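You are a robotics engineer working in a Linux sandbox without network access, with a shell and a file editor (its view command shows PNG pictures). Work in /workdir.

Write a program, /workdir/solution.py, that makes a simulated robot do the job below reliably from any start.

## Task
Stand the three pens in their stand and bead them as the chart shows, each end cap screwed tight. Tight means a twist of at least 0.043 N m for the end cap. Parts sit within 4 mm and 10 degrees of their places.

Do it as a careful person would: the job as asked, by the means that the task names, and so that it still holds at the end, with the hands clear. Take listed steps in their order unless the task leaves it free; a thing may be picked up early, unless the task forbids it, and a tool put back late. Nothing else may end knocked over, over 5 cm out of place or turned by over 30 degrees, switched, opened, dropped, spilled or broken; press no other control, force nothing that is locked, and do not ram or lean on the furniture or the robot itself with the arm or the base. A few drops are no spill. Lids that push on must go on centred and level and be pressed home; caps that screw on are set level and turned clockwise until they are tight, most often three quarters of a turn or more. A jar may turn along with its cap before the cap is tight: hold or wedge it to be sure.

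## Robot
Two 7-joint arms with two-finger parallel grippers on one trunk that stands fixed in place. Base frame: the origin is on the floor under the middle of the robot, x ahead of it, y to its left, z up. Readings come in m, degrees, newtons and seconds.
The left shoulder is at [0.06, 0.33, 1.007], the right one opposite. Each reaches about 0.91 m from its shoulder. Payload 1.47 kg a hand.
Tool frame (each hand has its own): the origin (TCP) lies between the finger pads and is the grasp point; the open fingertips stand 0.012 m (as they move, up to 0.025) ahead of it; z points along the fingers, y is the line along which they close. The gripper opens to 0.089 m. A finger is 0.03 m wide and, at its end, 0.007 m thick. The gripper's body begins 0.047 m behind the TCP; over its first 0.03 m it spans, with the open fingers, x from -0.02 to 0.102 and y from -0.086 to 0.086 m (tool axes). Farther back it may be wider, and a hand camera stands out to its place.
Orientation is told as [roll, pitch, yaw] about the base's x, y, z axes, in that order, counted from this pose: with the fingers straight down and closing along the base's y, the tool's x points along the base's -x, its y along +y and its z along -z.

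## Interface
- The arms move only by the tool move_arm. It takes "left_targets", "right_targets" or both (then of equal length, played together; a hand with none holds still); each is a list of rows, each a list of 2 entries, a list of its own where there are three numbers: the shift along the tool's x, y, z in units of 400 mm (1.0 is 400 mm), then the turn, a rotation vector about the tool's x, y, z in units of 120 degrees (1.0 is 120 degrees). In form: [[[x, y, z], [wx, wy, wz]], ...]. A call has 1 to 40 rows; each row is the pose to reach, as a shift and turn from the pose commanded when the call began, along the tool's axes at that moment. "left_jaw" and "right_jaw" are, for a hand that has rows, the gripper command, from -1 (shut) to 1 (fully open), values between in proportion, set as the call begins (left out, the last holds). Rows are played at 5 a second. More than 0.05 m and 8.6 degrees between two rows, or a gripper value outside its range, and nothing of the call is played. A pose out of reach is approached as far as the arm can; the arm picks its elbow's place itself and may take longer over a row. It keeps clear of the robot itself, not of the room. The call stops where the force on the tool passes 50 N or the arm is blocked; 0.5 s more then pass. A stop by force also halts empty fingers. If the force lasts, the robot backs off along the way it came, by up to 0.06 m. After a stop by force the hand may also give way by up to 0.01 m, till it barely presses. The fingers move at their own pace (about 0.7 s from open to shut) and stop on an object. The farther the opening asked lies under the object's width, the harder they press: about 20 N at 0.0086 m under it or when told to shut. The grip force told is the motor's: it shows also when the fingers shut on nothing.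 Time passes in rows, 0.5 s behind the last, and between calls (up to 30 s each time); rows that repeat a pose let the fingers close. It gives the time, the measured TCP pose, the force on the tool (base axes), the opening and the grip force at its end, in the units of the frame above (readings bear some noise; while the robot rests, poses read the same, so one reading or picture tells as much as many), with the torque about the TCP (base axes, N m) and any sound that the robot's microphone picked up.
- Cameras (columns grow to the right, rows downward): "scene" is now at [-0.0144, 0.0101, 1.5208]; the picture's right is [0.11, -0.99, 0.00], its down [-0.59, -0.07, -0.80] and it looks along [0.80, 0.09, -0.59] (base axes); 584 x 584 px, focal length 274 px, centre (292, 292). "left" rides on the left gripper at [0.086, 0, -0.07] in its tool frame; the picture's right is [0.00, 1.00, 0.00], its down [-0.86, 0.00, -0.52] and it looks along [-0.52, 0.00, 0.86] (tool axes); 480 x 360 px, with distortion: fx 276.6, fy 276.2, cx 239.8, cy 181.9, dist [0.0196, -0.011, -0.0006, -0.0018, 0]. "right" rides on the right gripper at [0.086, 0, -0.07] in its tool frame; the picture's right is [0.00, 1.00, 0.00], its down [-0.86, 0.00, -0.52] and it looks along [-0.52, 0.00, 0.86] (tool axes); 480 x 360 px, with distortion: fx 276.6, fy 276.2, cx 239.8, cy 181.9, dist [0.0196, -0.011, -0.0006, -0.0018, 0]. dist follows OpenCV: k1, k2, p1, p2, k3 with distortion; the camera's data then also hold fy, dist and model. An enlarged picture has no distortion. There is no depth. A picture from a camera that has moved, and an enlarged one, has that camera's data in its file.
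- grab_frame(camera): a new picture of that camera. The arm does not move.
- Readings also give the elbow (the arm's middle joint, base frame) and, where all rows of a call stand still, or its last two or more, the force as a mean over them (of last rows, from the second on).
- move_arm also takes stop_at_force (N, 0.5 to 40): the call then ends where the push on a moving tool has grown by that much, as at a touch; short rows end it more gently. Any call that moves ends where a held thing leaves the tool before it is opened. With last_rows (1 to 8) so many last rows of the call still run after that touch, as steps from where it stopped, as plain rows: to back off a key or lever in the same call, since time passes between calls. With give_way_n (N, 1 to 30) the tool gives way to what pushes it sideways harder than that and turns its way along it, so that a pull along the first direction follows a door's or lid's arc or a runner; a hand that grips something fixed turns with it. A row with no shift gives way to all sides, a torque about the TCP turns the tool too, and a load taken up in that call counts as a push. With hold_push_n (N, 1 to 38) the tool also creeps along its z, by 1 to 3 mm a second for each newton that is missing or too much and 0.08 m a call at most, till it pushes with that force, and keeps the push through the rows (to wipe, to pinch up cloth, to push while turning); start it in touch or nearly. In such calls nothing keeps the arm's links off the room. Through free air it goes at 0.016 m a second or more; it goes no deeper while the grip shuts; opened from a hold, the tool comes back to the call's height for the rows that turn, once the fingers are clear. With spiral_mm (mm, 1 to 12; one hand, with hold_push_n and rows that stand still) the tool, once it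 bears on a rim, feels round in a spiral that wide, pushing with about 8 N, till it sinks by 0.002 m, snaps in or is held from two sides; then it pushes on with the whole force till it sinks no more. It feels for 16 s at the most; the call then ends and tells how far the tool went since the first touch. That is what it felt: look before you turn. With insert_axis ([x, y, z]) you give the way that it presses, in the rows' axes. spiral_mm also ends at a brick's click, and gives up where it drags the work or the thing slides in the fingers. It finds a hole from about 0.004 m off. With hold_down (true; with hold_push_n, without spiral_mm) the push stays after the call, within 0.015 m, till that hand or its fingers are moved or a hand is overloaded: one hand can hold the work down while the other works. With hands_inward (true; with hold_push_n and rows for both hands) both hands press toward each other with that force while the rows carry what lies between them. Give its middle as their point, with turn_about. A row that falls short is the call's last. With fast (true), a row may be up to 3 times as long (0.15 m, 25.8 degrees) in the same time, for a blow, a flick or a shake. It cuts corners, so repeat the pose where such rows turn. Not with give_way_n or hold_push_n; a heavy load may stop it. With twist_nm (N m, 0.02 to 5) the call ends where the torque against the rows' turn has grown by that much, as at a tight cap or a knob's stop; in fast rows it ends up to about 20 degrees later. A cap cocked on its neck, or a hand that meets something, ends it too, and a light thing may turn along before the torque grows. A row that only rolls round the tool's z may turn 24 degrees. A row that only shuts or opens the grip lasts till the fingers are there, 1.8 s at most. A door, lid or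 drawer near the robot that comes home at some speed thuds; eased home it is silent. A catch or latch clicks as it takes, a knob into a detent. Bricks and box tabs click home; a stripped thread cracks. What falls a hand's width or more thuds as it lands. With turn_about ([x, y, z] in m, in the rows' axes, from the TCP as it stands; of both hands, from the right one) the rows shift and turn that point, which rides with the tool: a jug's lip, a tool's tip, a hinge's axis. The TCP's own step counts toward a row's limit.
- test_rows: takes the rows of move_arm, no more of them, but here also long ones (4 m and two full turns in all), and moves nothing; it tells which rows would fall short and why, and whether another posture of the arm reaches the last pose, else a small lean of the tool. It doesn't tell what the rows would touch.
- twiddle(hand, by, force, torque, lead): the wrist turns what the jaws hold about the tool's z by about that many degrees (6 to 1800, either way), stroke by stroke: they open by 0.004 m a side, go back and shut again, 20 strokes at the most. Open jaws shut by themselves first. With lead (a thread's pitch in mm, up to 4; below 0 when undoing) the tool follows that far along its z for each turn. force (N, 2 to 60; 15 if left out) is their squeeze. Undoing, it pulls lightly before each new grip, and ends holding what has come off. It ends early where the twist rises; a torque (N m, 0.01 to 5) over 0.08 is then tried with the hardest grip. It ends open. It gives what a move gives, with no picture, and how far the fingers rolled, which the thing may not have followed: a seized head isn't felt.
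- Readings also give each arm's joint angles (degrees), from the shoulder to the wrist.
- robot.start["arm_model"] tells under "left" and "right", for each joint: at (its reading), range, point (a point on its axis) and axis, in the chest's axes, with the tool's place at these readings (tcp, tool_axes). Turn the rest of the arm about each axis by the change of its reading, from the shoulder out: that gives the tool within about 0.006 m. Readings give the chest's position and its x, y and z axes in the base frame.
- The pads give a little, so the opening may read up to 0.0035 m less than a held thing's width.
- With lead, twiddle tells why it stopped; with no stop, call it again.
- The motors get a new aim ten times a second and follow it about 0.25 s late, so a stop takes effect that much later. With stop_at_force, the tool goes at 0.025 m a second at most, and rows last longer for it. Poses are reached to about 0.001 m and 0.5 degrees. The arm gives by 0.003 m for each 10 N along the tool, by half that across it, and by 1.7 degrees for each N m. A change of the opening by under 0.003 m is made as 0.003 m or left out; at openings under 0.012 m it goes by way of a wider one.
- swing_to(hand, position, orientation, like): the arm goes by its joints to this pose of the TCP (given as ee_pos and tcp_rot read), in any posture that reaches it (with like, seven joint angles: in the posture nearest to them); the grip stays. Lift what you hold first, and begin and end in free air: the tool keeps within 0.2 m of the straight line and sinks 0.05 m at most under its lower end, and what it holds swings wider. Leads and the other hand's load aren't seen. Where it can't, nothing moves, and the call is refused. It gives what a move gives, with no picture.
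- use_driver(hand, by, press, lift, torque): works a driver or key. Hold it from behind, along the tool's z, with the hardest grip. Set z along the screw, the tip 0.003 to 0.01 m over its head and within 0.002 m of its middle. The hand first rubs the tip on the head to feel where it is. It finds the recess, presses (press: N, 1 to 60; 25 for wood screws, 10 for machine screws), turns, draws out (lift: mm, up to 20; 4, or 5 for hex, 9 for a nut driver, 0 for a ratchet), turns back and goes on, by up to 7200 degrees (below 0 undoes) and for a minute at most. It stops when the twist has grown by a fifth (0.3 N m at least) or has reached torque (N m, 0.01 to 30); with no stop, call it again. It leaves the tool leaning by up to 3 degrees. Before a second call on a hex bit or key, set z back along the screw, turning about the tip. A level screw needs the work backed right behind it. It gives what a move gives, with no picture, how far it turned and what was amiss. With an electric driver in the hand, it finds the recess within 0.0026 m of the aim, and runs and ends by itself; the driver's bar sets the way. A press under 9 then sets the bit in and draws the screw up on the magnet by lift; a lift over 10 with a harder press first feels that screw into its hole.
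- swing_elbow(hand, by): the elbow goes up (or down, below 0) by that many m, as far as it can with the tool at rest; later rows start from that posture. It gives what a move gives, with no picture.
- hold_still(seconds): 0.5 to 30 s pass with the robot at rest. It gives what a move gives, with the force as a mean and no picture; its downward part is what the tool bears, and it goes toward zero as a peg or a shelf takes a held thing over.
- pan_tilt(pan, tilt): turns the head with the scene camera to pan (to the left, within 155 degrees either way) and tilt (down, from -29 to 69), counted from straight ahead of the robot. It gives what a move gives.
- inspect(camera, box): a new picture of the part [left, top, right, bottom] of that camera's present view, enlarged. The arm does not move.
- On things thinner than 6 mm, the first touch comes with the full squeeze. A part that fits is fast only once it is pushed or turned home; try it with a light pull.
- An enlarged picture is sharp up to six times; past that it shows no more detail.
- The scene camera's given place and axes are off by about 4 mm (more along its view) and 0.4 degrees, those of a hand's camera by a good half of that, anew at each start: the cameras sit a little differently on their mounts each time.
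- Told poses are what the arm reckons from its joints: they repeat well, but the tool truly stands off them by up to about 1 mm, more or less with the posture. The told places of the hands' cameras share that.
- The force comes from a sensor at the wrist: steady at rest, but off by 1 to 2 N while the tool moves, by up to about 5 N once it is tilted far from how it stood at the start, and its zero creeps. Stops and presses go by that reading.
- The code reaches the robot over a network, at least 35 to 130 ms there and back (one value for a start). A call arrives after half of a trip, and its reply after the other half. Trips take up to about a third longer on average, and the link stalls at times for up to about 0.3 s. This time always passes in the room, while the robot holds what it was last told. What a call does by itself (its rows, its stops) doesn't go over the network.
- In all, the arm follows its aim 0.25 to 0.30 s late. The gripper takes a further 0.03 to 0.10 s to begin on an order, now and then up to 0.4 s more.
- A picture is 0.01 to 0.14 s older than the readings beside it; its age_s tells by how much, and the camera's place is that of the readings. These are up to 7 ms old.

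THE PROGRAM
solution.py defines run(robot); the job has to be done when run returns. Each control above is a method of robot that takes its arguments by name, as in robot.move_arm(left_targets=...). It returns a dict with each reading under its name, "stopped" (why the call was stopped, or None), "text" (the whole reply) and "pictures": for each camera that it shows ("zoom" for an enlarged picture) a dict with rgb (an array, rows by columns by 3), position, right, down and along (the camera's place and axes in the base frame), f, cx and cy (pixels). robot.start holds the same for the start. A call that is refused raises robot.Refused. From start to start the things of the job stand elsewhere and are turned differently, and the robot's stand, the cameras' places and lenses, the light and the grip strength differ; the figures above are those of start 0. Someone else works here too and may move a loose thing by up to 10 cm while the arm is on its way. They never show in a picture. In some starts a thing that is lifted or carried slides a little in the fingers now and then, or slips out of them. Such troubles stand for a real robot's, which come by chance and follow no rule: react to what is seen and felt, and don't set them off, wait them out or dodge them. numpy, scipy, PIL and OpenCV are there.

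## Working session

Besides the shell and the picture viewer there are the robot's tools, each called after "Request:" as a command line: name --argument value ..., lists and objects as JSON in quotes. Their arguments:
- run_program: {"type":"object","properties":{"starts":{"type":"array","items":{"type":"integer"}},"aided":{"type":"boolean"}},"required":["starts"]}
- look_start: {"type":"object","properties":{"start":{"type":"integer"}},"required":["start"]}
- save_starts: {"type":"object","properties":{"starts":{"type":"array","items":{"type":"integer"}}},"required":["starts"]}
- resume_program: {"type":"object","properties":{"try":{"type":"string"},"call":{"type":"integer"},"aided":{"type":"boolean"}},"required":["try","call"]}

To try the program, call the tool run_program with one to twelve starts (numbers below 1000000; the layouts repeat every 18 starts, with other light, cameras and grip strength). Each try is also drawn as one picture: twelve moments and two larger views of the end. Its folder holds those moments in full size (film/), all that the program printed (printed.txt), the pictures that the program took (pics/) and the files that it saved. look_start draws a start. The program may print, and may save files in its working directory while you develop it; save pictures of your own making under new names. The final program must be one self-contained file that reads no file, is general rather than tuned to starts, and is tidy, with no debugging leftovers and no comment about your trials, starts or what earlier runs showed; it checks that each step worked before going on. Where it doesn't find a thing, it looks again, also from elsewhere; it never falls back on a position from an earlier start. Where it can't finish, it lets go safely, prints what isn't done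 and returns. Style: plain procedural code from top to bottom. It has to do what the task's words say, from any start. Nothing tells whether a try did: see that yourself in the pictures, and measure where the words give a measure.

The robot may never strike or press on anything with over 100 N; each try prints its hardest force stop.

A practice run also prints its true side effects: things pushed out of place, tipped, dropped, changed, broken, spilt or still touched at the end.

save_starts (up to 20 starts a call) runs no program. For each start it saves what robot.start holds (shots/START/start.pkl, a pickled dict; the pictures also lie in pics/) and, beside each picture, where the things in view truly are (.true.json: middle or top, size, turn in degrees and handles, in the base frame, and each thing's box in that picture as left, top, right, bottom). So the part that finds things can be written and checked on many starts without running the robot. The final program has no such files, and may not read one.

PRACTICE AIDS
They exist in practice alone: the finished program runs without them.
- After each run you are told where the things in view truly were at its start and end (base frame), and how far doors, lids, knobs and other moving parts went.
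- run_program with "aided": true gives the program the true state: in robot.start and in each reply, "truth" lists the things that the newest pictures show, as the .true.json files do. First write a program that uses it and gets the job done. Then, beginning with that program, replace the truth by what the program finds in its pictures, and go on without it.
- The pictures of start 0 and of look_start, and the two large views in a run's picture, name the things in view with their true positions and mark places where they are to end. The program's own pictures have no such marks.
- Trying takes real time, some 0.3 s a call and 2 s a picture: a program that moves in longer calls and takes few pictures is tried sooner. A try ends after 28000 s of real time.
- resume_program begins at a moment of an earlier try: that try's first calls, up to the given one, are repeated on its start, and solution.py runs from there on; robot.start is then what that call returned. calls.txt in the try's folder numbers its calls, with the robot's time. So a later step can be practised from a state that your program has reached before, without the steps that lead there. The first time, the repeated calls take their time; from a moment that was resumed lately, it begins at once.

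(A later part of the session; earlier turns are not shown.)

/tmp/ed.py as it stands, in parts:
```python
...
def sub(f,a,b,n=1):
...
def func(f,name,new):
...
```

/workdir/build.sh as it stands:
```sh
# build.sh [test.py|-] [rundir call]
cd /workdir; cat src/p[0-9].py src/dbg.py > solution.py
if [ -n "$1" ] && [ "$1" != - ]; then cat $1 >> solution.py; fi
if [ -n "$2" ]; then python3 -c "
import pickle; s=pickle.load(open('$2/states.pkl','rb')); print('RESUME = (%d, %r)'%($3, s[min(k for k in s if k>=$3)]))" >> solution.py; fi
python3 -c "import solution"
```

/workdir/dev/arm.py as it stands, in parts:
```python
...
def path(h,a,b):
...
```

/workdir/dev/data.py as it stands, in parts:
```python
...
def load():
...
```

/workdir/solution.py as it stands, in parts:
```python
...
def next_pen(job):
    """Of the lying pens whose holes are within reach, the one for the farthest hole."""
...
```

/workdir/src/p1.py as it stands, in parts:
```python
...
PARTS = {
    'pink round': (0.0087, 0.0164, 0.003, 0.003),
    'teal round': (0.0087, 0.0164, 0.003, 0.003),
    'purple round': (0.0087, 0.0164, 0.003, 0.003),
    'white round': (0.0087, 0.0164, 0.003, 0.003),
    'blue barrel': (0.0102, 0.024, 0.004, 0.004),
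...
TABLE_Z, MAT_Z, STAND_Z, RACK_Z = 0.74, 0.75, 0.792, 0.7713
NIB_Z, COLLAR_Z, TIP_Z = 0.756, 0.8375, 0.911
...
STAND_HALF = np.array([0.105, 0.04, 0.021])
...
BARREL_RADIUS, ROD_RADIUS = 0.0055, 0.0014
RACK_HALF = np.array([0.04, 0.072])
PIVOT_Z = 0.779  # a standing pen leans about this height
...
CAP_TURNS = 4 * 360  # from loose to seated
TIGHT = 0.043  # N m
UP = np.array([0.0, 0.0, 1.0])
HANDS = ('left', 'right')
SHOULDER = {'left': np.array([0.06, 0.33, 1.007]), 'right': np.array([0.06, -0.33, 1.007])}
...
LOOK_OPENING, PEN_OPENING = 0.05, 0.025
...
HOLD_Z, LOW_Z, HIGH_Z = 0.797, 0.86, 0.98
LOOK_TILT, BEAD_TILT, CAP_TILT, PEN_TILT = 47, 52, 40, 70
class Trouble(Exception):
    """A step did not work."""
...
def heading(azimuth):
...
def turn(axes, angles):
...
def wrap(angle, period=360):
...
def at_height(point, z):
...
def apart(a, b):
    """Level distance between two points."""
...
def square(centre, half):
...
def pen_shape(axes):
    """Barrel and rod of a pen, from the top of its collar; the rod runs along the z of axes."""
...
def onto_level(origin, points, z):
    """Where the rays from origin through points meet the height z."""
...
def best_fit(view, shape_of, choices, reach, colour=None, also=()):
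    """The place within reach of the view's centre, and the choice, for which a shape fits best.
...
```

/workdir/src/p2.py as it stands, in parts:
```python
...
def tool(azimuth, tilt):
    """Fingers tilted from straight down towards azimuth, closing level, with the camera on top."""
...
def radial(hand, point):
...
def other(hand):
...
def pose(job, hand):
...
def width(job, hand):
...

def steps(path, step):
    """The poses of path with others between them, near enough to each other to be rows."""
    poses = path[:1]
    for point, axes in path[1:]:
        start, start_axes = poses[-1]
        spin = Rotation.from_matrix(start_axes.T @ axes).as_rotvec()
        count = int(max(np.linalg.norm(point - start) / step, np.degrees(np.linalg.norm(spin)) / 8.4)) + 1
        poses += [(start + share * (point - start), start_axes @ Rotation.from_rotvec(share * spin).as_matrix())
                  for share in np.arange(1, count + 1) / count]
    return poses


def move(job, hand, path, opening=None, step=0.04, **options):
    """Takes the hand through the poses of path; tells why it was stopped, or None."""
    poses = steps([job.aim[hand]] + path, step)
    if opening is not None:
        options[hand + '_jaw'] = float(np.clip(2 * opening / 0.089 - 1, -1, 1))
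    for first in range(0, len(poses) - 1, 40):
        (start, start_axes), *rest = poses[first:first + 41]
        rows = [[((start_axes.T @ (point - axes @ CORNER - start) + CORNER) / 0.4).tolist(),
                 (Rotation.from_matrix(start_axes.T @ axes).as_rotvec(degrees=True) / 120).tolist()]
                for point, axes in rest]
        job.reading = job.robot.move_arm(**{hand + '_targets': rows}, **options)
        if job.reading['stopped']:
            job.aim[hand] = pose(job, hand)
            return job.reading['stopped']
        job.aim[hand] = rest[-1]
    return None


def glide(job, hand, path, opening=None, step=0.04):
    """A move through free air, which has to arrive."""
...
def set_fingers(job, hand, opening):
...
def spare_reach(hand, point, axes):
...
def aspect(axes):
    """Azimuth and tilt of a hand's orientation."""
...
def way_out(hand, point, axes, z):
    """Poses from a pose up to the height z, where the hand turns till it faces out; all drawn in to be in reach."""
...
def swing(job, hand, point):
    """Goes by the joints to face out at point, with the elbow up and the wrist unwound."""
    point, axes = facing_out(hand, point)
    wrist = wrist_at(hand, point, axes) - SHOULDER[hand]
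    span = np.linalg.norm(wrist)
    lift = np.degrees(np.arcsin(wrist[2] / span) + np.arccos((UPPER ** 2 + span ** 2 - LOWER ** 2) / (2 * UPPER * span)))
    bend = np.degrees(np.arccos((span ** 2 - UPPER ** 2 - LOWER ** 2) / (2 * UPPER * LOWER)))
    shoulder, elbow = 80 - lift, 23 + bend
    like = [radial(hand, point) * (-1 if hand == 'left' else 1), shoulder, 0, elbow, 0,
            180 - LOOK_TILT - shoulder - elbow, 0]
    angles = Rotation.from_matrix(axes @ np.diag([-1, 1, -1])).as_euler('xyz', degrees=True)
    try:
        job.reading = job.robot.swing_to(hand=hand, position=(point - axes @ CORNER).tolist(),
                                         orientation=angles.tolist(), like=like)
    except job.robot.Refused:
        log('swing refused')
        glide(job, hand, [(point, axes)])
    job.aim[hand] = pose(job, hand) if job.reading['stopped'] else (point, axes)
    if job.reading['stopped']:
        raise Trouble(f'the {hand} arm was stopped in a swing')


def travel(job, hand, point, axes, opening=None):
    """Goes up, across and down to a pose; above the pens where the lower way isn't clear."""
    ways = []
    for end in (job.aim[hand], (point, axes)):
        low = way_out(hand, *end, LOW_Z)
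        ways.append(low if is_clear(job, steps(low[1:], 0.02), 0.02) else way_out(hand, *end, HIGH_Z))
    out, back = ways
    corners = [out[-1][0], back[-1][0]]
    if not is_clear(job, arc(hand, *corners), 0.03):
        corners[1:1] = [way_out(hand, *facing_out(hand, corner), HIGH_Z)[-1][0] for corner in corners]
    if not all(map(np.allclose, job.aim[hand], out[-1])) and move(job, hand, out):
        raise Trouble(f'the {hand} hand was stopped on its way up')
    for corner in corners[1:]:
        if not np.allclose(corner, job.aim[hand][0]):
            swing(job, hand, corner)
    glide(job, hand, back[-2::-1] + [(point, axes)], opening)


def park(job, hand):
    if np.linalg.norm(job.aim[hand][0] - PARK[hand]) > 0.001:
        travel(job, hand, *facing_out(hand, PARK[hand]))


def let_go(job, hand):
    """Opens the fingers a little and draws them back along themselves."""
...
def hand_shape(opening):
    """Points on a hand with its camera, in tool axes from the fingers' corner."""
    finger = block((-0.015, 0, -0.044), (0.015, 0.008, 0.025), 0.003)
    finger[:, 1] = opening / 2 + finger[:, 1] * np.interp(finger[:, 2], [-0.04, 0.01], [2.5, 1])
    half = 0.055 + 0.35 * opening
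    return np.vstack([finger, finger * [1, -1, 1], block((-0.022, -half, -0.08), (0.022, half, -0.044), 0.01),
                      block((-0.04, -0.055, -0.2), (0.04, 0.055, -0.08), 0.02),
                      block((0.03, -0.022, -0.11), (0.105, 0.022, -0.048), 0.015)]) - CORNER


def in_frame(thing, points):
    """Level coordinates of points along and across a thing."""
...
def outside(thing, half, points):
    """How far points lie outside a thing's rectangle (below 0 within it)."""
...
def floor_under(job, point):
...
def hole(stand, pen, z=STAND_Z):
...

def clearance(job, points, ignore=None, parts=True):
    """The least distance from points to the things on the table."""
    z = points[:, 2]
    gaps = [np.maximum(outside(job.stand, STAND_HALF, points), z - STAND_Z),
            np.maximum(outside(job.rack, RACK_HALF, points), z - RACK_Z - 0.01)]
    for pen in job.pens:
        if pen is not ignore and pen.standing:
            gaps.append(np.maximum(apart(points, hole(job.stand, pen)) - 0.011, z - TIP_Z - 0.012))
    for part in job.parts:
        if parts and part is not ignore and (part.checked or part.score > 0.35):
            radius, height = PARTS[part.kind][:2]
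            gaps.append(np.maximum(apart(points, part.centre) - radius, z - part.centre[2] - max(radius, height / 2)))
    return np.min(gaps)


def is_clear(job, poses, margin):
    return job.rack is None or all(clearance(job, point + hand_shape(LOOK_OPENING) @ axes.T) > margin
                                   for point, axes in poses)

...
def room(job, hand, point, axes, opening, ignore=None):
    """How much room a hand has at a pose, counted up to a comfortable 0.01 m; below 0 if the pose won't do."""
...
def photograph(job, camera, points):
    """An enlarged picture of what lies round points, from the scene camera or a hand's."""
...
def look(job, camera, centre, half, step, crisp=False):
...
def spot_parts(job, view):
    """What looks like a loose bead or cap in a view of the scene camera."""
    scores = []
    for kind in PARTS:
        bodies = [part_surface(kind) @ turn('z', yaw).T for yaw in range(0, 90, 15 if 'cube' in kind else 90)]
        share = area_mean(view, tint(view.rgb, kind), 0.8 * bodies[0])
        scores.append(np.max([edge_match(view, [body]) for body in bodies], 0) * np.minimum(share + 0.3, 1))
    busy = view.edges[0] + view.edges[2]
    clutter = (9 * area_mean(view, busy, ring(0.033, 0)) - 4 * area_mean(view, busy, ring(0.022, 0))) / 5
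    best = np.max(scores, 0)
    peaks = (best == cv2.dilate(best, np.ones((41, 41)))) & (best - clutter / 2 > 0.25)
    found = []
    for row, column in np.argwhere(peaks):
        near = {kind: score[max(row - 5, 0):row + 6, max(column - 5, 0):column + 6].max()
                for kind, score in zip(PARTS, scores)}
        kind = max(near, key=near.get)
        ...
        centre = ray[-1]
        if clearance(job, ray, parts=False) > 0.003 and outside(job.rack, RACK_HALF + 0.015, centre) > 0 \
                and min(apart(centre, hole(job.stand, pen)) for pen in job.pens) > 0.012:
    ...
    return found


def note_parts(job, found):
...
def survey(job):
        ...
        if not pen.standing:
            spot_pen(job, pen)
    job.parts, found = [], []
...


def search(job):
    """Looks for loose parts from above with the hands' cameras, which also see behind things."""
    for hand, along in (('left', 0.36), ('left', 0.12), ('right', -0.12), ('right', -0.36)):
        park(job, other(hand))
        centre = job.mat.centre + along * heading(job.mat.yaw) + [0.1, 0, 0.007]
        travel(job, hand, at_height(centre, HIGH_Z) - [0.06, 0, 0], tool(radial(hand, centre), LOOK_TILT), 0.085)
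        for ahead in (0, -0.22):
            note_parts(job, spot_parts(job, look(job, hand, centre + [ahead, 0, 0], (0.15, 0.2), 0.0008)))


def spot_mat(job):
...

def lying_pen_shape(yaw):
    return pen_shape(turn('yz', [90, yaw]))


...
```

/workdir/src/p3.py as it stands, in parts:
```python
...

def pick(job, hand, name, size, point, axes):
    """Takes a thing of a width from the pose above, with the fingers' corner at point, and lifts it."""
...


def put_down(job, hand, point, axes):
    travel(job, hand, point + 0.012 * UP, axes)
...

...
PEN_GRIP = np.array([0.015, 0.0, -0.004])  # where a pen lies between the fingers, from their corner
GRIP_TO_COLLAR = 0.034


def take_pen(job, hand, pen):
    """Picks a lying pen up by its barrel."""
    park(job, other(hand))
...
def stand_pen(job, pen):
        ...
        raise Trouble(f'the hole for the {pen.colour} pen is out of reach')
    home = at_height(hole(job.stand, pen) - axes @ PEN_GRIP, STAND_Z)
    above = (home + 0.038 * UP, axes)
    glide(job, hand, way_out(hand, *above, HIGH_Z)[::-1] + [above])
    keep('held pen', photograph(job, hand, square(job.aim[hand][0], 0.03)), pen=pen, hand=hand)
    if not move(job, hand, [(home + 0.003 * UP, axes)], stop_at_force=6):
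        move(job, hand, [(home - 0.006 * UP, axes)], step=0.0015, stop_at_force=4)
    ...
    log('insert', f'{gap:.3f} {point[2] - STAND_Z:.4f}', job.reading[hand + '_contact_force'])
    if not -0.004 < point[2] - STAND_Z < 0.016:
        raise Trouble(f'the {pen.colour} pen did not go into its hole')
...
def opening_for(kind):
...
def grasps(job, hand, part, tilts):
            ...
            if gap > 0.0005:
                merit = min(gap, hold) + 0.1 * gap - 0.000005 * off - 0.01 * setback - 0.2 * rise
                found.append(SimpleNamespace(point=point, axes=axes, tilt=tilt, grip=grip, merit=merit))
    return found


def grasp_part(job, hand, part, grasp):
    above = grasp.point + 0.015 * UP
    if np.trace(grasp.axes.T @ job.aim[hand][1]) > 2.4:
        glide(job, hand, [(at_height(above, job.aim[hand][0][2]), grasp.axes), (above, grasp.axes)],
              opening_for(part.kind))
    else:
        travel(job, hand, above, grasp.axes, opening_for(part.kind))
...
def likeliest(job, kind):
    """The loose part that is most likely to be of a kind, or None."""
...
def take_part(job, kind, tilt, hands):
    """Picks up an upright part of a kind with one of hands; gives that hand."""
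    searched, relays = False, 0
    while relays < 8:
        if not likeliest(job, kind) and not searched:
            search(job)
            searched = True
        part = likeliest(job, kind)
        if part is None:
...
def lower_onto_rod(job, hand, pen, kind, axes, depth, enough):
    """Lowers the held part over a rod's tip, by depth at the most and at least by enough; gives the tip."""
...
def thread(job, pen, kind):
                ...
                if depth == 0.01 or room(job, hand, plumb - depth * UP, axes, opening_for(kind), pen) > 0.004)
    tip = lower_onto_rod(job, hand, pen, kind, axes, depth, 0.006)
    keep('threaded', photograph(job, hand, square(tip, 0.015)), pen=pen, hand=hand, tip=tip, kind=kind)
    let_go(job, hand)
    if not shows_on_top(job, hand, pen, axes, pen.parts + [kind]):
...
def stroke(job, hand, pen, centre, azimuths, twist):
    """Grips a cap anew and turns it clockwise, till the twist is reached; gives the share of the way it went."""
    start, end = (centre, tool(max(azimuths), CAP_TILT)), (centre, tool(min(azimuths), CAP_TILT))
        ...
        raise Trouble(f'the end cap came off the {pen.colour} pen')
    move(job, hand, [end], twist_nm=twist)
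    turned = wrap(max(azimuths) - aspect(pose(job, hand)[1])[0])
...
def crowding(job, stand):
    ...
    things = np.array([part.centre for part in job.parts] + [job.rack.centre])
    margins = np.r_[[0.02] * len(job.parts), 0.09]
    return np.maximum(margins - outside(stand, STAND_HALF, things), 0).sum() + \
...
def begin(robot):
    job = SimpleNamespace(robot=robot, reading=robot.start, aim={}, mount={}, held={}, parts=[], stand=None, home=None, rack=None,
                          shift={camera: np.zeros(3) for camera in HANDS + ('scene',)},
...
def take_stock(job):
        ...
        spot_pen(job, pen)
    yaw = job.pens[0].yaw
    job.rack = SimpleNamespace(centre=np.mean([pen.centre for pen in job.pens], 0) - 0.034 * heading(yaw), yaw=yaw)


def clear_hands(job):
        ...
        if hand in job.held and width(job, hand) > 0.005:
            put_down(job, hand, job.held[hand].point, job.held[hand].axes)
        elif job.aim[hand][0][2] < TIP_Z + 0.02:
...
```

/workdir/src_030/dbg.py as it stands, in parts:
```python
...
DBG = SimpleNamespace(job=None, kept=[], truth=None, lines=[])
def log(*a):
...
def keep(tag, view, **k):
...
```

```bash
cd /workdir && sh build.sh && ls shots/0 shots/0/pics && python3 - <<'E'
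import json,glob,numpy as np,pickle
from solution import *
d=json.load(open(glob.glob('shots/0/pics/*scene*.true.json')[0]))
print(str(d)[:1500])
s=pickle.load(open('shots/0/start.pkl','rb'))
print([j['range'] for j in s['arm_model']['left']['joints']] if 'joints' in s['arm_model']['left'] else s['arm_model']['left'])
E
```

```text
shots/0:
pics
start.pkl

shots/0/pics:
000_left.json
000_left.png
000_left.true.json
000_right.json
000_right.png
000_right.true.json
000_scene.json
000_scene.png
000_scene.true.json
{'time_s': 0.0, 'things': [{'name': 'pen stand', 'centre': [0.798, 0.082, 0.771], 'size': [0.21, 0.08, 0.042], 'yaw': -90.0, 'tilt': 0, 'foot_top_z': [0.75, 0.792], 'box': [269, 310, 323, 335]}, {'name': 'pink pen', 'centre': [0.753, 0.362, 0.771], 'size': [0.011, 0.011, 0.155], 'yaw': 0.0, 'tilt': 90, 'foot_top_z': [0.766, 0.777], 'box': [207, 322, 244, 326]}, {'name': 'pink round bead', 'centre': [0.753, -0.263, 0.758], 'size': [0.018, 0.017, 0.016], 'yaw': 171.0, 'tilt': 0, 'foot_top_z': [0.75, 0.766]}, {'name': 'gold spacer bead', 'centre': [0.58, 0.356, 0.754], 'size': [0.014, 0.013, 0.009], 'yaw': -146.0, 'tilt': 0, 'foot_top_z': [0.75, 0.759]}, {'name': 'white cube bead', 'centre': [0.621, -0.233, 0.757], 'size': [0.015, 0.015, 0.015], 'yaw': -90.0, 'tilt': 0, 'foot_top_z': [0.75, 0.765]}, {'name': 'gold spacer bead', 'centre': [0.623, -0.092, 0.754], 'size': [0.014, 0.013, 0.009], 'yaw': 70.0, 'tilt': 0, 'foot_top_z': [0.75, 0.759]}, {'name': 'pink round bead', 'centre': [0.58, 0.432, 0.758], 'size': [0.018, 0.017, 0.016], 'yaw': 97.0, 'tilt': 0, 'foot_top_z': [0.75, 0.766]}, {'name': 'teal pen', 'centre': [0.797, 0.362, 0.771], 'size': [0.011, 0.011, 0.155], 'yaw': 0.0, 'tilt': 90, 'foot_top_z': [0.766, 0.777], 'box': [222, 315, 247, 319]}, {'name': 'gold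 spacer bead', 'centre': [0.672, -0.081, 0.754], 'size': [0.014, 0.013, 0.009], 'yaw': -6.0, 'tilt': 0, 'foot_top_z': [0.75, 0.759]}, {'name': 'teal round bead', 'centre': [0.662, 0.261, 0.758], 'size': [0.018, 0.017
{'at': [63.4, -15.26, -39.84, 109.14, -9.76, 82.76, -154.2], 'range': [[-175.0, 175.0], [-116.0, 118.0], [-175.0, 175.0], [-3.0, 181.0], [-175.0, 175.0], [-95.0, 178.0], [-175.0, 175.0]], 'point': [[0.06, 0.33, 0.0], [0.06, 0.33, 0.0], [0.0255, 0.3989, 0.2827], [0.073, 0.3792, 0.2933], [0.3932, 0.239, 0.3261], [0.3932, 0.239, 0.3261], [0.4617, 0.2058, 0.2291]], 'axis': [[0.0, 0.0, -1.0], [0.8942, 0.4477, 0.0], [0.1178, -0.2353, -0.9648], [0.4099, 0.8964, -0.1686], [-0.8931, 0.432, 0.1255], [0.4354, 0.9003, -0.0003], [-0.0004, 0.0006, 1.0]], 'slides': [False, False, False, False, False, False, False], 'tcp': [0.4617, 0.2057, 0.0793], 'tool_axes': [[-1.0, 0.0001, -0.0003], [0.0001, 1.0, -0.0006], [0.0004, -0.0006, -1.0]]}
```

```bash
cd /workdir && ls runs | tail -20; cat dev/tr.sh; cat dev/kept.py; grep -h " pen " runs/031_*/log.txt | grep -v pick | head -40
```

```text
030_start36
030_start37
030_start38
030_start39
030_start40
030_start45
031_start46
031_start47
031_start48
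031_start49
031_start50
031_start51
031_start52
031_start53
031_start54
031_start58
031_start59
031_start63
032_start58
033_start58
# tr.sh rundir k before [moves]: log lines before the k-th trouble
d=/workdir/runs/$1; l=$(grep -n TROUBLE $d/log.txt | sed -n $2p | cut -d: -f1); sed -n "$((l>$3?l-$3:1)),${l}p" $d/log.txt | cut -c1-${W:-170}
if [ -n "$4" ]; then n=$(sed -n ${l}p $d/log.txt | sed 's/[^#]*#\([0-9]*\) .*/\1/'); awk -v n=$n '{k=substr($1,2)+0} k<=n' $d/moves.txt | tail -$4 | cut -c1-130; fi
import pickle,cv2,numpy as np,sys,glob
sys.path.insert(0,'/workdir')
def kept(pat,*tags):
    out=[]
    for d in sorted(glob.glob(f'/workdir/runs/{pat}/kept.pkl')):
        for e in pickle.load(open(d,'rb')):
            if e['tag'] in tags: e['run']=d.split('/')[-2]; e['cam']['rgb']=cv2.imdecode(e['cam']['rgb'],1); out.append(e)
    return out
def sheet(ims,cols,name='m',W=None):
    ims=[np.uint8(np.clip(i,0,255)) for i in ims]
    if W: ims=[cv2.resize(i,(W,W*ims[0].shape[0]//ims[0].shape[1]),interpolation=cv2.INTER_AREA) for i in ims]
    while len(ims)%cols: ims.append(ims[0]*0)
    cv2.imwrite(f'/workdir/pics/{name}.png',np.vstack([np.hstack(ims[i:i+cols]) for i in range(0,len(ims),cols)])[...,::-1])
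51 #41 pen purple [ [707.5 308. ] y270.0 t0 s0.69 c0.76]
90 #63 pen teal [ [795.5 308. ] y270.0 t0 s0.65 c0.73]
130 #85 pen pink [ [751. 308.] y270.0 t0 s0.65 c0.73]
49 #41 pen purple [ [724.5 256.5] y269.0 t0 s0.55 c0.62]
88 #63 pen teal [ [812.5 255. ] y269.0 t0 s0.52 c0.69]
126 #85 pen pink [ [768.  255.5] y269.0 t0 s0.50 c0.66]
46 #41 pen pink [ [753. 308.] y270.0 t0 s0.62 c0.80]
104 #77 pen teal [ [796.5 308. ] y270.0 t0 s0.63 c0.77]
139 #99 pen purple [ [708.5 308. ] y270.0 t0 s0.58 c0.76]
46 #41 pen purple [ [709.5 307.5] y270.0 t0 s0.62 c0.57]
82 #63 pen teal [ [797.5 308. ] y270.0 t0 s0.65 c0.73]
120 #85 pen pink [ [753.5 308. ] y270.0 t0 s0.62 c0.73]
48 #41 pen purple [ [708. 258.] y270.0 t0 s0.54 c0.67]
86 #63 pen teal [ [796. 258.] y270.0 t0 s0.57 c0.67]
124 #85 pen pink [ [752. 258.] y270.0 t0 s0.54 c0.69]
48 #41 pen purple [ [708.5 258. ] y270.0 t0 s0.58 c0.68]
88 #63 pen teal [ [796.5 258. ] y270.0 t0 s0.58 c0.75]
125 #85 pen pink [ [752. 258.] y270.0 t0 s0.56 c0.71]
48 #41 pen purple [ [709. 308.] y270.0 t0 s0.61 c0.74]
85 #63 pen teal [ [797.  308.5] y270.0 t0 s0.62 c0.77]
123 #85 pen pink [ [753. 308.] y270.0 t0 s0.61 c0.77]
45 #41 pen purple [ [709.  308.5] y270.0 t0 s0.56 c0.74]
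80 #63 pen teal [ [797.  308.5] y270.0 t0 s0.54 c0.68]
115 #85 pen pink [ [753. 309.] y270.0 t0 s0.56 c0.73]
46 #41 pen purple [ [709.5 357.5] y270.0 t0 s0.58 c0.78]
82 #63 pen teal [ [797.  357.5] y270.0 t0 s0.61 c0.79]
118 #85 pen pink [ [753.5 358. ] y270.0 t0 s0.55 c0.75]
48 #41 pen purple [ [716.5 298.5] y270.0 t0 s0.60 c0.75]
85 #63 pen teal [ [804.5 298.5] y270.0 t0 s0.59 c0.72]
120 #85 pen pink [ [760. 298.] y270.0 t0 s0.57 c0.74]
44 #41 pen purple [ [709.5 307.5] y270.0 t0 s0.63 c0.81]
81 #63 pen teal [ [797. 308.] y270.0 t0 s0.62 c0.79]
117 #85 pen pink [ [753. 308.] y270.0 t0 s0.63 c0.82]
51 #41 pen teal [ [796. 207.] y269.0 t0 s0.57 c0.62]
146 #95 pen pink [ [750.5 207. ] y268.0 t0 s0.54 c0.65]
185 #115 pen purple [ [705. 208.] y267.0 t0 s0.56 c0.58]
```

```bash
cd /workdir && cp -r src src_033 && cat > /tmp/e1.py <<'E'
exec(open('/workdir/dev/ed.py').read())
# ---- p2
sub('p2.py',"""        if job.reading['stopped']:
            job.aim[hand] = pose(job, hand)
            return job.reading['stopped']
        job.aim[hand] = rest[-1]
    return None
""","""        if was_stopped(job):
            return job.reading['stopped']
        job.aim[hand] = rest[-1]
    return None
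""")
sub('p2.py',"""def steps(path, step):""","""def was_stopped(job):
    \"\"\"Whether the last call was stopped; then both hands go on from where they are.\"\"\"
    if job.reading['stopped']:
        job.aim = {hand: pose(job, hand) for hand in HANDS}
    return bool(job.reading['stopped'])


def steps(path, step):""")
sub('p2.py',"""    job.aim[hand] = pose(job, hand) if job.reading['stopped'] else (point, axes)
    if job.reading['stopped']:
        raise""","""    job.aim[hand] = point, axes
    if was_stopped(job):
        raise""")
sub('p2.py',"PARK[hand]) > 0.001","PARK[hand]) > 0.005")
sub('p2.py',"""        low = way_out(hand, *end, LOW_Z)
""","""        low = way_out(hand, *end, job.held[hand].carry_z if hand in job.held else LOW_Z)
""")
sub('p2.py',"""    finger[:, 1] = opening / 2 + finger[:, 1] * np.interp(finger[:, 2], [-0.04, 0.01], [2.5, 1])
""","""    rib = np.interp(finger[:, 2], [-0.044, -0.02, 0.01, 0.014], [3.7, 1.75, 1.75, 1])
    flank = np.interp(finger[:, 2], [-0.04, 0.01], [2.5, 1])
    finger[:, 1] = opening / 2 + finger[:, 1] * np.where(np.abs(finger[:, 0]) < 0.011, np.maximum(rib, flank), flank)
""")
func('p2.py','clearance','''
def clearance(job, points, ignore=None, parts=True):
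    """The least distance from points to the things on the table; a lying pen is ignored along with the rack."""
    z = points[:, 2]
    gaps = [np.maximum(outside(job.stand, STAND_HALF, points), z - STAND_Z)]
    if not any(pen is ignore and not pen.standing for pen in job.pens):
        gaps.append(np.maximum(outside(job.rack, RACK_HALF, points), z - RACK_Z - 0.01))
    for pen in job.pens:
        if pen is not ignore and pen.standing:
            gaps.append(np.maximum(apart(points, hole(job.stand, pen)) - 0.011, z - TIP_Z - 0.012))
        elif pen is not ignore:
            gaps.append(np.maximum(outside(pen, PEN_HALF, points), z - pen.centre[2] - BARREL_RADIUS))
    for part in job.parts:
        if parts and part is not ignore and (part.checked or part.score > 0.35):
            radius, height = PARTS[part.kind][:2]
            gaps.append(np.maximum(apart(points, part.centre) - radius, z - part.centre[2] - max(radius, height / 2)))
    return np.min(gaps)
''')
sub('p1.py',"RACK_HALF = np.array([0.04, 0.072])","""GRIP_TO_COLLAR = 0.034  # from the middle of a barrel
PEN_HALF = np.array([0.082, 0.006])
RACK_HALF = np.array([0.04, 0.072])""")
sub('p2.py',"RACK_HALF + 0.015, centre","RACK_HALF + 0.008, centre")
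func('p2.py','search','''
def search(job):
    """Looks for loose parts from above with the hands' cameras, which also see behind things."""
    for along, ahead in product((0.36, 0.12, -0.12, -0.36), (0.1, -0.12)):
        hand = HANDS[along < 0]
        park(job, other(hand))
        centre = job.mat.centre + along * heading(job.mat.yaw) + [ahead, 0, 0.007]
        travel(job, hand, at_height(centre, HIGH_Z) - [0.06, 0, 0], tool(radial(hand, centre), LOOK_TILT), 0.085)
        note_parts(job, spot_parts(job, look(job, hand, centre, (0.15, 0.2), 0.0008)))
''')
func('p2.py','spot_pen','''
def find_pen(job, pen, view, yaws, reach):
    """Finds a lying pen, on the rack or beside it; its centre is the top of its collar, its yaw that of its rod."""
    found = best_fit(view, lambda yaw: pen_shape(turn('yz', [90, yaw])), yaws, reach, pen.colour)
    log('pen', pen.colour, found)
    if found.score < 0.25 or found.share < 0.15:
        raise Trouble(f'the {pen.colour} pen is not to be seen')
    pen.yaw, pen.centre = found.yaw, onto_level(view.cam['position'], found.centre, RACK_Z)
    if job.rack and outside(job.rack, RACK_HALF, barrel_of(pen)) > 0:
        level = floor_under(job, barrel_of(pen))[2] + BARREL_RADIUS
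        pen.centre = onto_level(view.cam['position'], found.centre, level)


def spot_pen(job, pen):
    view = look(job, 'scene', at_height(job.mat.centre, RACK_Z) - [0.03, 0, 0], (0.24, 0.55), 0.002)
    find_pen(job, pen, view, range(0, 360, 6), 0.55)
''')
func('p2.py','lying_pen_shape','''
def barrel_of(pen):
    return pen.centre - GRIP_TO_COLLAR * heading(pen.yaw)
''')
# ---- p3
func('p3.py','pick','''
def pick(job, hand, name, size, grasp):
    """Goes down to a grasp from the pose above it, takes a thing of a width and lifts it."""
    stopped = move(job, hand, [(grasp.point, grasp.axes)], stop_at_force=6)
    short = pose(job, hand)[0][2] - grasp.point[2]
    grip = set_fingers(job, hand, 0) if short < grasp.slack else 0
    log('pick', name, f'{grip:.4f}', stopped, ((pose(job, hand)[0] - grasp.point) * 1000).round(1))
    if not size - 0.004 < grip < size + 0.002:
        job.missed.append(grasp)
        raise Trouble(f'the fingers missed the {name}')
    job.held[hand] = grasp
    glide(job, hand, [(grasp.point + 0.03 * UP, grasp.axes)], step=0.015)


def misses(job, point, axes):
    """How often the fingers have missed at about this pose."""
    return sum(apart(point, miss.point) < 0.008 and np.trace(axes.T @ miss.axes) > 2.93 for miss in job.missed)
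''')
func('p3.py','put_down','''
def put_down(job, hand):
    """Sets what a hand holds down at the pose kept for that."""
    point, axes = job.held[hand].rest
    travel(job, hand, point + 0.025 * UP, axes)
    if not move(job, hand, [(point + 0.008 * UP, axes)], stop_at_force=5):
        move(job, hand, [(point, axes)], step=0.003, stop_at_force=3)
    let_go(job, hand)
''')
sub('p3.py',"""GRIP_TO_COLLAR = 0.034
""","")
func('p3.py','take_pen','''
def pen_grasp(job, hand, pen, lying, skew, tilt, roll):
    """A way to grip the barrel of a pen that lies as lying does, raised till the fingers are above the floor."""
    axes = Rotation.from_rotvec(roll * heading(lying.yaw + skew), degrees=True).as_matrix()
    axes = axes @ tool(lying.yaw + skew, tilt)
    barrel, opening = barrel_of(lying), 0.022 + 0.0006 * abs(skew)
    point = barrel - axes @ PEN_GRIP
    point[2] += max(floor_under(job, barrel)[2] - (point + hand_shape(opening) @ axes.T)[:, 2].min(), 0)
    hold = barrel[2] - (point + axes @ [0.015, 0, 0])[2] + 0.015 * abs(axes[2, 0])
    gap = room(job, hand, point, axes, opening, pen) if abs(wrap(lying.yaw + skew - radial(hand, point))) < 165 else -1
    return SimpleNamespace(point=point, axes=axes, opening=opening, grip=axes.T @ (barrel - point), skew=skew,
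                           tilt=tilt, merit=min(gap, hold, 0.005), slack=0.02, carry_z=HIGH_Z)


def pen_line(pen):
    return pen.centre + np.linspace(-PEN_HALF[0], PEN_HALF[0], 17)[:, None] * heading(pen.yaw)


def lies_level(job, pen):
    """Whether a pen lies in a slot of the rack, or free on the floor."""
    along, across = np.abs(in_frame(job.rack, barrel_of(pen)))
    in_slot = along < 0.015 and across < RACK_HALF[1] - 0.015 and abs(wrap(pen.yaw - job.rack.yaw)) < 6
    line = pen_line(pen)
    return in_slot or outside(job.rack, RACK_HALF, line).min() > 0 and clearance(job, line, pen, parts=False) > 0


def resting_pose(job, hand, pen, tilt):
    """Where a pen that is held at a tilt can be laid on the mat, so that it is easy to take again."""
    options = []
    for x, y, side in product((-0.12, -0.09, -0.06), np.arange(-0.3, 0.31, 0.03), (-90, 90)):
        spot = job.mat.centre + [x, y, BARREL_RADIUS]
        lying = SimpleNamespace(centre=spot, yaw=radial(hand, spot) + side)
        lay, retake = (pen_grasp(job, hand, pen, lying, 0, angle, 0) for angle in (tilt, PEN_TILT - 90))
        merit = min(lay.merit, retake.merit, clearance(job, pen_line(lying)) - 0.012)
        options.append((merit - 0.003 * apart(spot, SHOULDER[hand]), lay))
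    lay = max(options, key=lambda option: option[0])[1]
    return lay.point, lay.axes


def take_pen(job, hand, pen):
    """Picks a lying pen up by its barrel, in a grip in which it can be stood up."""
    park(job, other(hand))
    azimuth = radial(hand, pen.centre)
    travel(job, hand, pen.centre + 0.07 * UP - 0.04 * heading(azimuth), tool(azimuth, LOOK_TILT), LOOK_OPENING)
    view = look(job, hand, pen.centre, 0.11, 0.0005)
    keep('pen', view, hand=hand, pen=pen)
    find_pen(job, pen, view, pen.yaw + np.arange(-8, 8.1, 1), 0.025)
    options = []
    for skew, tilt, roll in product((0, -20, 20, -40, 40), PEN_TILT - 90 + np.arange(-20, 61, 20), range(-12, 13, 6)):
        grasp = pen_grasp(job, hand, pen, pen, skew, tilt, roll)
        grasp.fit = skew == 0 and tilt == PEN_TILT - 90
        if grasp.merit > 0.001:
            options.append((grasp.merit + 0.003 * grasp.fit - 0.00003 * abs(skew) - 0.00001 * abs(tilt)
                            + 0.02 * min(spare_reach(hand, grasp.point, grasp.axes), 0.03)
                            - 0.003 * misses(job, grasp.point, grasp.axes), grasp))
    if not options:
        raise Trouble(f'the {hand} hand has no room to take the {pen.colour} pen')
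    grasp = max(options, key=lambda option: option[0])[1]
    grasp.rest = resting_pose(job, hand, pen, grasp.tilt)
    log('pen grasp', f'{grasp.merit:.4f}', grasp.skew, grasp.tilt, (grasp.grip * 1000).round(1), lies_level(job, pen), grasp.rest[0].round(3))
    go_above(job, hand, grasp, 0.05)
    pick(job, hand, f'{pen.colour} pen', 2 * BARREL_RADIUS, grasp)
    if not (grasp.fit and lies_level(job, pen)):
        raise Trouble(f'the {pen.colour} pen lay askew and has to be taken anew')
    return grasp
''')
sub('p3.py',"""    take_pen(job, hand, pen)
""","""    grasp = take_pen(job, hand, pen)
""")
sub('p3.py',"hole(job.stand, pen) - axes @ PEN_GRIP","hole(job.stand, pen) - axes @ grasp.grip")
sub('p3.py',"home + 0.038 * UP","home + 0.05 * UP")
sub('p3.py',"""    keep('held pen', photograph(job, hand, square(job.aim[hand][0], 0.03)), pen=pen, hand=hand)
""","")
sub('p3.py',"if not -0.004 < point[2] - STAND_Z < 0.016:","if not -0.004 < point[2] - STAND_Z < 0.022 or width(job, hand) < BARREL_RADIUS:")
sub('p3.py',"""    keep('threaded', photograph(job, hand, square(tip, 0.015)), pen=pen, hand=hand, tip=tip, kind=kind)
""","")
sub('p3.py',"    tip = lower_onto_rod(job, hand, pen, kind, axes, depth, 0.006)","    lower_onto_rod(job, hand, pen, kind, axes, depth, 0.006)")
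sub('p3.py',"""def pick(job, hand""","""def go_above(job, hand, grasp, height):
    \"\"\"From the pose in which a hand has looked at a thing, goes over its grasp and sets the fingers.\"\"\"
    point, axes = job.aim[hand]
    above = at_height(grasp.point, max(point[2], grasp.point[2] + height))
    if np.trace(grasp.axes.T @ axes) > 2.4:
        glide(job, hand, [(above, grasp.axes)], grasp.opening)
    else:
        travel(job, hand, above, grasp.axes, grasp.opening)


def pick(job, hand""")
func('p3.py','grasp_part','''
def grasp_part(job, hand, part, grasp):
    go_above(job, hand, grasp, 0.05)
    job.parts = [known for known in job.parts if known is not part]
    pick(job, hand, part.kind, 2 * PARTS[part.kind][0], grasp)
''')
sub('p3.py',"""                merit = min(gap, hold) + 0.1 * gap - 0.000005 * off - 0.01 * setback - 0.2 * rise
                found.append(SimpleNamespace(point=point, axes=axes, tilt=tilt, grip=grip, merit=merit))
""","""                merit = min(gap, hold) + 0.1 * gap - 0.000005 * off - 0.01 * setback - 0.2 * rise
                found.append(SimpleNamespace(point=point, axes=axes, opening=opening_for(part.kind), grip=grip,
                                             merit=merit - 0.002 * misses(job, point, axes), rest=(point, axes),
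                                             tilt=tilt, slack=0.005, carry_z=LOW_Z))
""")
sub('p3.py',"""    grasp_part(job, hand, part, grasp)
    put_down(job, hand, point, axes)
""","""    grasp.rest = point, axes
    grasp_part(job, hand, part, grasp)
    put_down(job, hand)
""")
sub('p3.py',"put_down(job, hand, job.held[hand].point, job.held[hand].axes)","put_down(job, hand)")
sub('p3.py',"""    searched, relays = False, 0
    while relays < 8:
        if not likeliest(job, kind) and not searched:
            search(job)
            searched = True
""","""    lookouts, relays = [search, survey], 0
    while relays < 8:
        while lookouts and not likeliest(job, kind):
            lookouts.pop()(job)
""")
sub('p3.py',"[0.02] * len(job.parts)","[0.035] * len(job.parts)")
func('p3.py','stroke','''
def stroke(job, hand, pen, cap, **stop):
    """Grips a cap anew and turns it clockwise, till a stop; gives the share of the way that it went."""
    start, end = ((cap.point, tool(azimuth, CAP_TILT)) for azimuth in (cap.first, cap.last))
    glide(job, hand, [job.aim[hand], start], opening_for('end cap'))
    job.aim = {each: pose(job, each) for each in HANDS}
    if np.linalg.norm(job.aim[other(hand)][0] - cap.holder[0]) > 0.001:
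        DBG.strokes.append('h')
        move(job, other(hand), [cap.holder])
    move(job, hand, [start, start], 0)
    if not 0.009 < width(job, hand) < 0.015:
        pen.parts.pop()
        raise Trouble(f'the end cap came off the {pen.colour} pen')
    move(job, hand, [end], **stop)
    turned = wrap(cap.first - aspect(pose(job, hand)[1])[0])
    pen.turned += turned
    DBG.strokes.append(round(turned))
    return turned / (cap.first - cap.last)
''')
func('p3.py','screw','''
def screw(job, hand, pen, point, azimuths):
    """Runs a cap down its thread, then tightens it till more than the asked twist hardly turns it."""
    cap = SimpleNamespace(point=point, first=max(azimuths), last=min(azimuths), holder=pose(job, other(hand)))
    DBG.strokes = []
    for _ in range(int(2 * CAP_TURNS / np.ptp(azimuths))):
        if pen.turned < CAP_TURNS:
            free = pen.turned < CAP_TURNS - 2 * np.ptp(azimuths)
            stroke(job, hand, pen, cap, twist_nm=(8 if free else 2) * TIGHT)
    for _ in range(5):
        DBG.strokes.append('|')
        for _ in range(3):
            stroke(job, hand, pen, cap, twist_nm=2 * TIGHT)
        if np.median([stroke(job, hand, pen, cap, twist_nm=1.25 * TIGHT) for _ in range(5)]) < 0.45:
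            log('screwed', round(pen.turned), DBG.strokes, job.reading[hand + '_grip_force'])
            return
    log('screwed NOT', round(pen.turned), DBG.strokes, job.reading[hand + '_grip_force'])
    raise Trouble(f'the end cap of the {pen.colour} pen does not get tight')
''')
sub('p3.py',"def stroke(job, hand, pen, cap, **stop):","def stroke(job, hand, pen, cap, twist):")
sub('p3.py',"turns it clockwise, till a stop; gives","turns it clockwise, till the twist is reached; gives")
sub('p3.py',"move(job, hand, [end], **stop)","move(job, hand, [end], twist_nm=twist)")
sub('p3.py',"stroke(job, hand, pen, cap, twist_nm=","stroke(job, hand, pen, cap, ",3)
sub('p3.py',"held={}, parts=[], stand=None, home=None, rack=None,","held={}, parts=[], missed=[],\n                          stand=None, home=None, rack=None,")
sub('p3.py',"""    yaw = job.pens[0].yaw
    job.rack = SimpleNamespace(centre=np.mean([pen.centre for pen in job.pens], 0) - 0.034 * heading(yaw), yaw=yaw)
""","""    job.rack = SimpleNamespace(centre=np.mean([barrel_of(pen) for pen in job.pens], 0), yaw=job.pens[0].yaw)
""")
E
python3 /tmp/e1.py && sh build.sh && grep -h screwed runs/031_start4[67]/log.txt runs/031_start58/log.txt| cut -c1-400
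```

```text
649 #391 screwed 1502 [68, 68, 68, 68, 67, 67, 67, 68, 68, 68, 68, 68, 67, 67, 68, 68, 68, 68, 68, 68, 68, 31, '|', 17, 2, 15, 1, 2, 8, 2, 3] 28.4
1067 #645 screwed 1466 [68, 67, 68, 68, 68, 68, 68, 68, 68, 68, 68, 68, 67, 68, 68, 68, 68, 68, 68, 68, 68, 30, '|', 2, 4, 4, 0, 1, 1, 1, 2] 27.9
1506 #901 screwed 1523 [67, 67, 68, 68, 67, 67, 67, 67, 67, 67, 67, 68, 67, 52, 67, 67, 61, 67, 68, 68, 68, 45, 4, '|', 7, 2, 39, 3, 10, 3, 9, 7] 27.9
585 #382 screwed 1464 [65, 65, 65, 65, 65, 65, 65, 65, 65, 65, 65, 65, 65, 65, 65, 65, 65, 65, 65, 65, 65, 65, 15, '|', 7, 3, 2, 4, 1, 1, 1, 0] 23.7
1034 #658 screwed 1516 [63, 63, 63, 62, 63, 62, 57, 62, 63, 62, 62, 63, 62, 62, 63, 62, 62, 62, 62, 63, 59, 63, 53, 35, '|', 7, 5, 6, 9, 2, 9, 13, 12] 23.8
1455 #910 screwed 1533 [65, 65, 65, 63, 65, 51, 65, 59, 65, 65, 65, 65, 65, 65, 65, 65, 65, 65, 65, 65, 65, 65, 35, '|', 13, 14, 16, 22, 20, 1, 2, 3] 24.1
536 #358 screwed 1571 [65, 65, 65, 65, 65, 65, 65, 65, 65, 65, 65, 65, 65, 65, 65, 65, 65, 65, 65, 65, 65, 65, 42, '|', 31, 7, 48, 1, 2, 2, 5, 1] 27.6
945 #629 screwed 1485 [63, 62, 63, 62, 63, 63, 63, 62, 62, 62, 63, 63, 63, 63, 62, 63, 62, 63, 63, 63, 63, 62, 62, 8, '|', 4, 8, 22, 1, 1, 1, 1, 1] 27.7
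```

```bash
cd /workdir && cat > dev/pg.py <<'E'
import sys,glob,pickle,time; sys.path.insert(0,'/workdir')
from solution import *
for d in sorted(glob.glob('/workdir/runs/03[01]_*/states.pkl')):
    s=pickle.load(open(d,'rb'))
    ks=sorted(s)
    # states just before each pen is taken
    seen=set(); out=[]
    for k in ks:
        job=SimpleNamespace(**pickle.loads(s[k])); job.missed=[]
        if job.rack is None or not job.parts: continue
        n=sum(p.standing for p in job.pens)
        if n==3: break
        if n in seen: continue
        seen.add(n)
        pen=next_pen(job); hand='left'
        t=time.time()
        g=[pen_grasp(job,hand,pen,pen,0,-20,r) for r in range(-12,13,6)]
        b=max(g,key=lambda g:g.merit+0.02*min(spare_reach(hand,g.point,g.axes),0.03))
        rest=resting_pose(job,hand,pen,-20)
        out.append(f"{pen.centre[0]:.3f} m{b.merit*1000:.1f} r{[x is b for x in g].index(True)*6-12} sp{spare_reach(hand,b.point,b.axes)*1000:.0f}/{spare_reach(hand,b.point+0.08*UP,b.axes)*1000:.0f} {lies_level(job,pen)} {rest[0][:2].round(2)} {aspect(rest[1])[0]:.0f}")
    print(d.split('/')[-2][4:],' | '.join(out), f'{time.time()-t:.1f}')
E
python3 dev/pg.py
```

```text
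Traceback (most recent call last):
  File "/workdir/dev/pg.py", line 10, in <module>
    if job.rack is None or not job.parts: continue
       ^^^^^^^^
AttributeError: 'types.SimpleNamespace' object has no attribute 'rack'
```

```bash
cd /workdir && sed -i "s/03\[01\]_/031_/; s/if job.rack is None or/if getattr(job,'rack',None) is None or/" dev/pg.py && python3 dev/pg.py
```

```text
start46 0.708 m5.0 r-6 sp31/25 True [0.61 0.22] 253 | 0.798 m5.0 r12 sp24/20 True [0.61 0.22] 253 | 0.756 m5.0 r6 sp39/34 True [0.61 0.22] 253 0.3
start47 0.732 m5.0 r0 sp34/28 False [0.61 0.33] 265 | 0.816 m-1000.0 r12 sp-4/-7 True [0.61 0.33] 265 | 0.774 m5.0 r12 sp38/34 True [0.61 0.33] 265 0.3
start48 0.754 m5.0 r6 sp41/36 True [0.59 0.38] -90 | 0.798 m5.0 r12 sp23/19 True [0.59 0.38] -90 | 0.710 m5.0 r0 sp57/51 True [0.59 0.38] -90 0.3
start49 0.712 m5.0 r0 sp55/48 True [0.6 0.3] 261 | 0.800 m5.0 r12 sp21/17 True [0.6 0.3] 261 | 0.756 m5.0 r6 sp38/33 True [0.6 0.3] 261 0.3
start50 0.714 m5.0 r0 sp45/38 True [0.61 0.15] 247 | 0.802 m5.0 r12 sp11/7 True [0.61 0.15] 247 | 0.758 m5.0 r12 sp54/50 True [0.61 0.15] 247 0.3
start51 0.712 m5.0 r0 sp47/41 True [0.6  0.33] 265 | 0.796 m5.0 r12 sp17/13 True [0.6  0.33] 265 | 0.756 m5.0 r6 sp31/26 True [0.6  0.33] 265 0.3
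start52 0.712 m5.0 r0 sp55/49 True [0.6  0.38] -90 | 0.796 m5.0 r12 sp25/21 True [0.6  0.38] -90 | 0.756 m5.0 r6 sp39/34 True [0.6  0.38] -90 0.3
start53 0.714 m5.0 r0 sp53/47 True [0.6  0.38] -90 | 0.804 m5.0 r12 sp17/13 True [0.6  0.38] -90 | 0.758 m5.0 r6 sp37/32 True [0.6  0.38] -90 0.3
start54 0.716 m5.0 r0 sp55/49 True [0.6  0.28] 260 | 0.802 m4.2 r12 sp23/19 True [0.6  0.28] 260 | 0.760 m5.0 r6 sp45/40 False [0.6  0.28] 260 0.3
start58 0.720 m5.0 r0 sp46/40 True [0.61 0.34] 266 | 0.810 m5.0 r12 sp10/6 True [0.61 0.34] 266 | 0.766 m5.0 r12 sp53/49 True [0.61 0.34] 266 0.3
start59 0.712 m5.0 r0 sp55/49 True [0.6  0.28] 90 | 0.800 m5.0 r12 sp21/17 True [0.6  0.28] 90 | 0.756 m5.0 r6 sp38/33 True [0.6  0.28] 90 0.3
start63 0.798 m5.0 r12 sp12/8 False [0.61 0.22] 254 | 0.710 m5.0 r0 sp37/30 True [0.61 0.22] 254 | 0.710 m5.0 r0 sp37/30 True [0.61 0.22] 254 0.3
```

```bash
cd /workdir && python3 - <<'E'
import json,glob
d=json.load(open(glob.glob('shots/0/pics/*left*.true.json')[0]))
print([ (t['name'],t['centre'],t['size']) for t in d['things'] if 'bead' not in t['name']])
E
ls runs/031_start47/pics | head -30; grep -n "pen \|pick" runs/031_start47/log.txt | head
```

```text
[('pen stand', [0.798, 0.082, 0.771], [0.21, 0.08, 0.042]), ('pink pen', [0.753, 0.362, 0.771], [0.011, 0.011, 0.155]), ('teal pen', [0.797, 0.362, 0.771], [0.011, 0.011, 0.155]), ('purple pen', [0.709, 0.362, 0.771], [0.011, 0.011, 0.155])]
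000_left.json
000_left.png
000_right.json
000_right.png
000_scene.json
000_scene.png
005_scene.json
005_scene.png
006_zoom.json
006_zoom.png
007_zoom.json
007_zoom.png
008_zoom.json
008_zoom.png
009_zoom.json
009_zoom.png
013_zoom.json
013_zoom.png
014_zoom.json
014_zoom.png
015_zoom.json
015_zoom.png
021_zoom.json
021_zoom.png
022_zoom.json
022_zoom.png
023_zoom.json
023_zoom.png
027_zoom.json
027_zoom.png
11:49 #41 pen purple [ [724.5 256.5] y269.0 t0 s0.55 c0.62]
12:56 #44 pick purple pen 0.0108 None [-0.1 -0.2  0.5]
15:88 #63 pen teal [ [812.5 255. ] y269.0 t0 s0.52 c0.69]
16:96 #66 pick teal pen 0.0108 None [-0.4  0.   0.1]
19:126 #85 pen pink [ [768.  255.5] y269.0 t0 s0.50 c0.66]
20:132 #88 pick pink pen 0.0108 None [-0.1  0.7 -0. ]
26:171 #112 pick pink round 0.0172 None [-0.2  0.1  0.5]
34:210 #140 pick gold spacer 0.0136 None [ 0.1 -0.2  0.4]
40:235 #162 pick gold spacer 0.0136 None [-0.5  0.7  0.3]
50:271 #188 pick white cube 0.0152 None [-0.7  0.4  0.5]
```

View /workdir/runs/031_start47/pics/041_zoom.png

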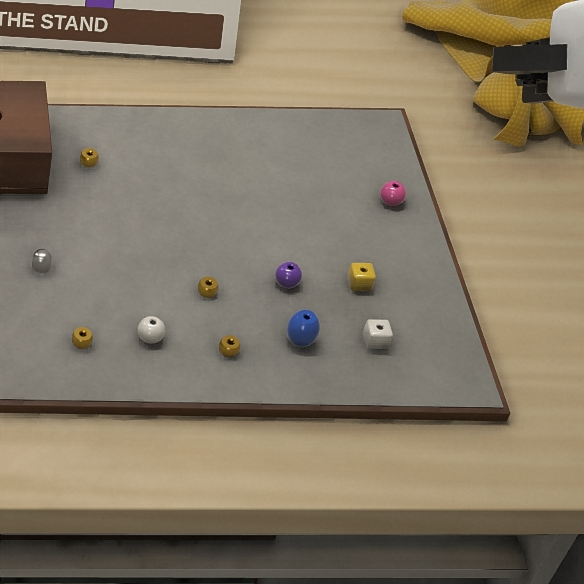

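```bash
cd /workdir && ls runs/031_start47/pics | grep png | sed -n 14,30p | tr '\n' ' '; python3 - <<'E'
import json,glob
for f in sorted(glob.glob('/workdir/runs/031_start47/pics/0[45]*_zoom.json')):
    d=json.load(open(f)); print(f[-14:], [round(x,2) for x in d['position']])
E
```

```text
023_zoom.png 027_zoom.png 028_zoom.png 029_zoom.png 030_zoom.png 031_zoom.png 033_zoom.png 034_zoom.png 035_zoom.png 036_zoom.png 037_zoom.png 038_zoom.png 040_zoom.png 041_zoom.png 042_zoom.png 043_zoom.png 044_zoom.png /040_zoom.json [-0.02, -0.0, 1.51]
/041_zoom.json [-0.02, -0.0, 1.51]
/042_zoom.json [-0.02, -0.0, 1.51]
/043_zoom.json [-0.02, -0.0, 1.51]
/044_zoom.json [-0.02, -0.0, 1.51]
/048_zoom.json [0.69, 0.27, 0.98]
/059_zoom.json [0.69, 0.04, 1.12]
```

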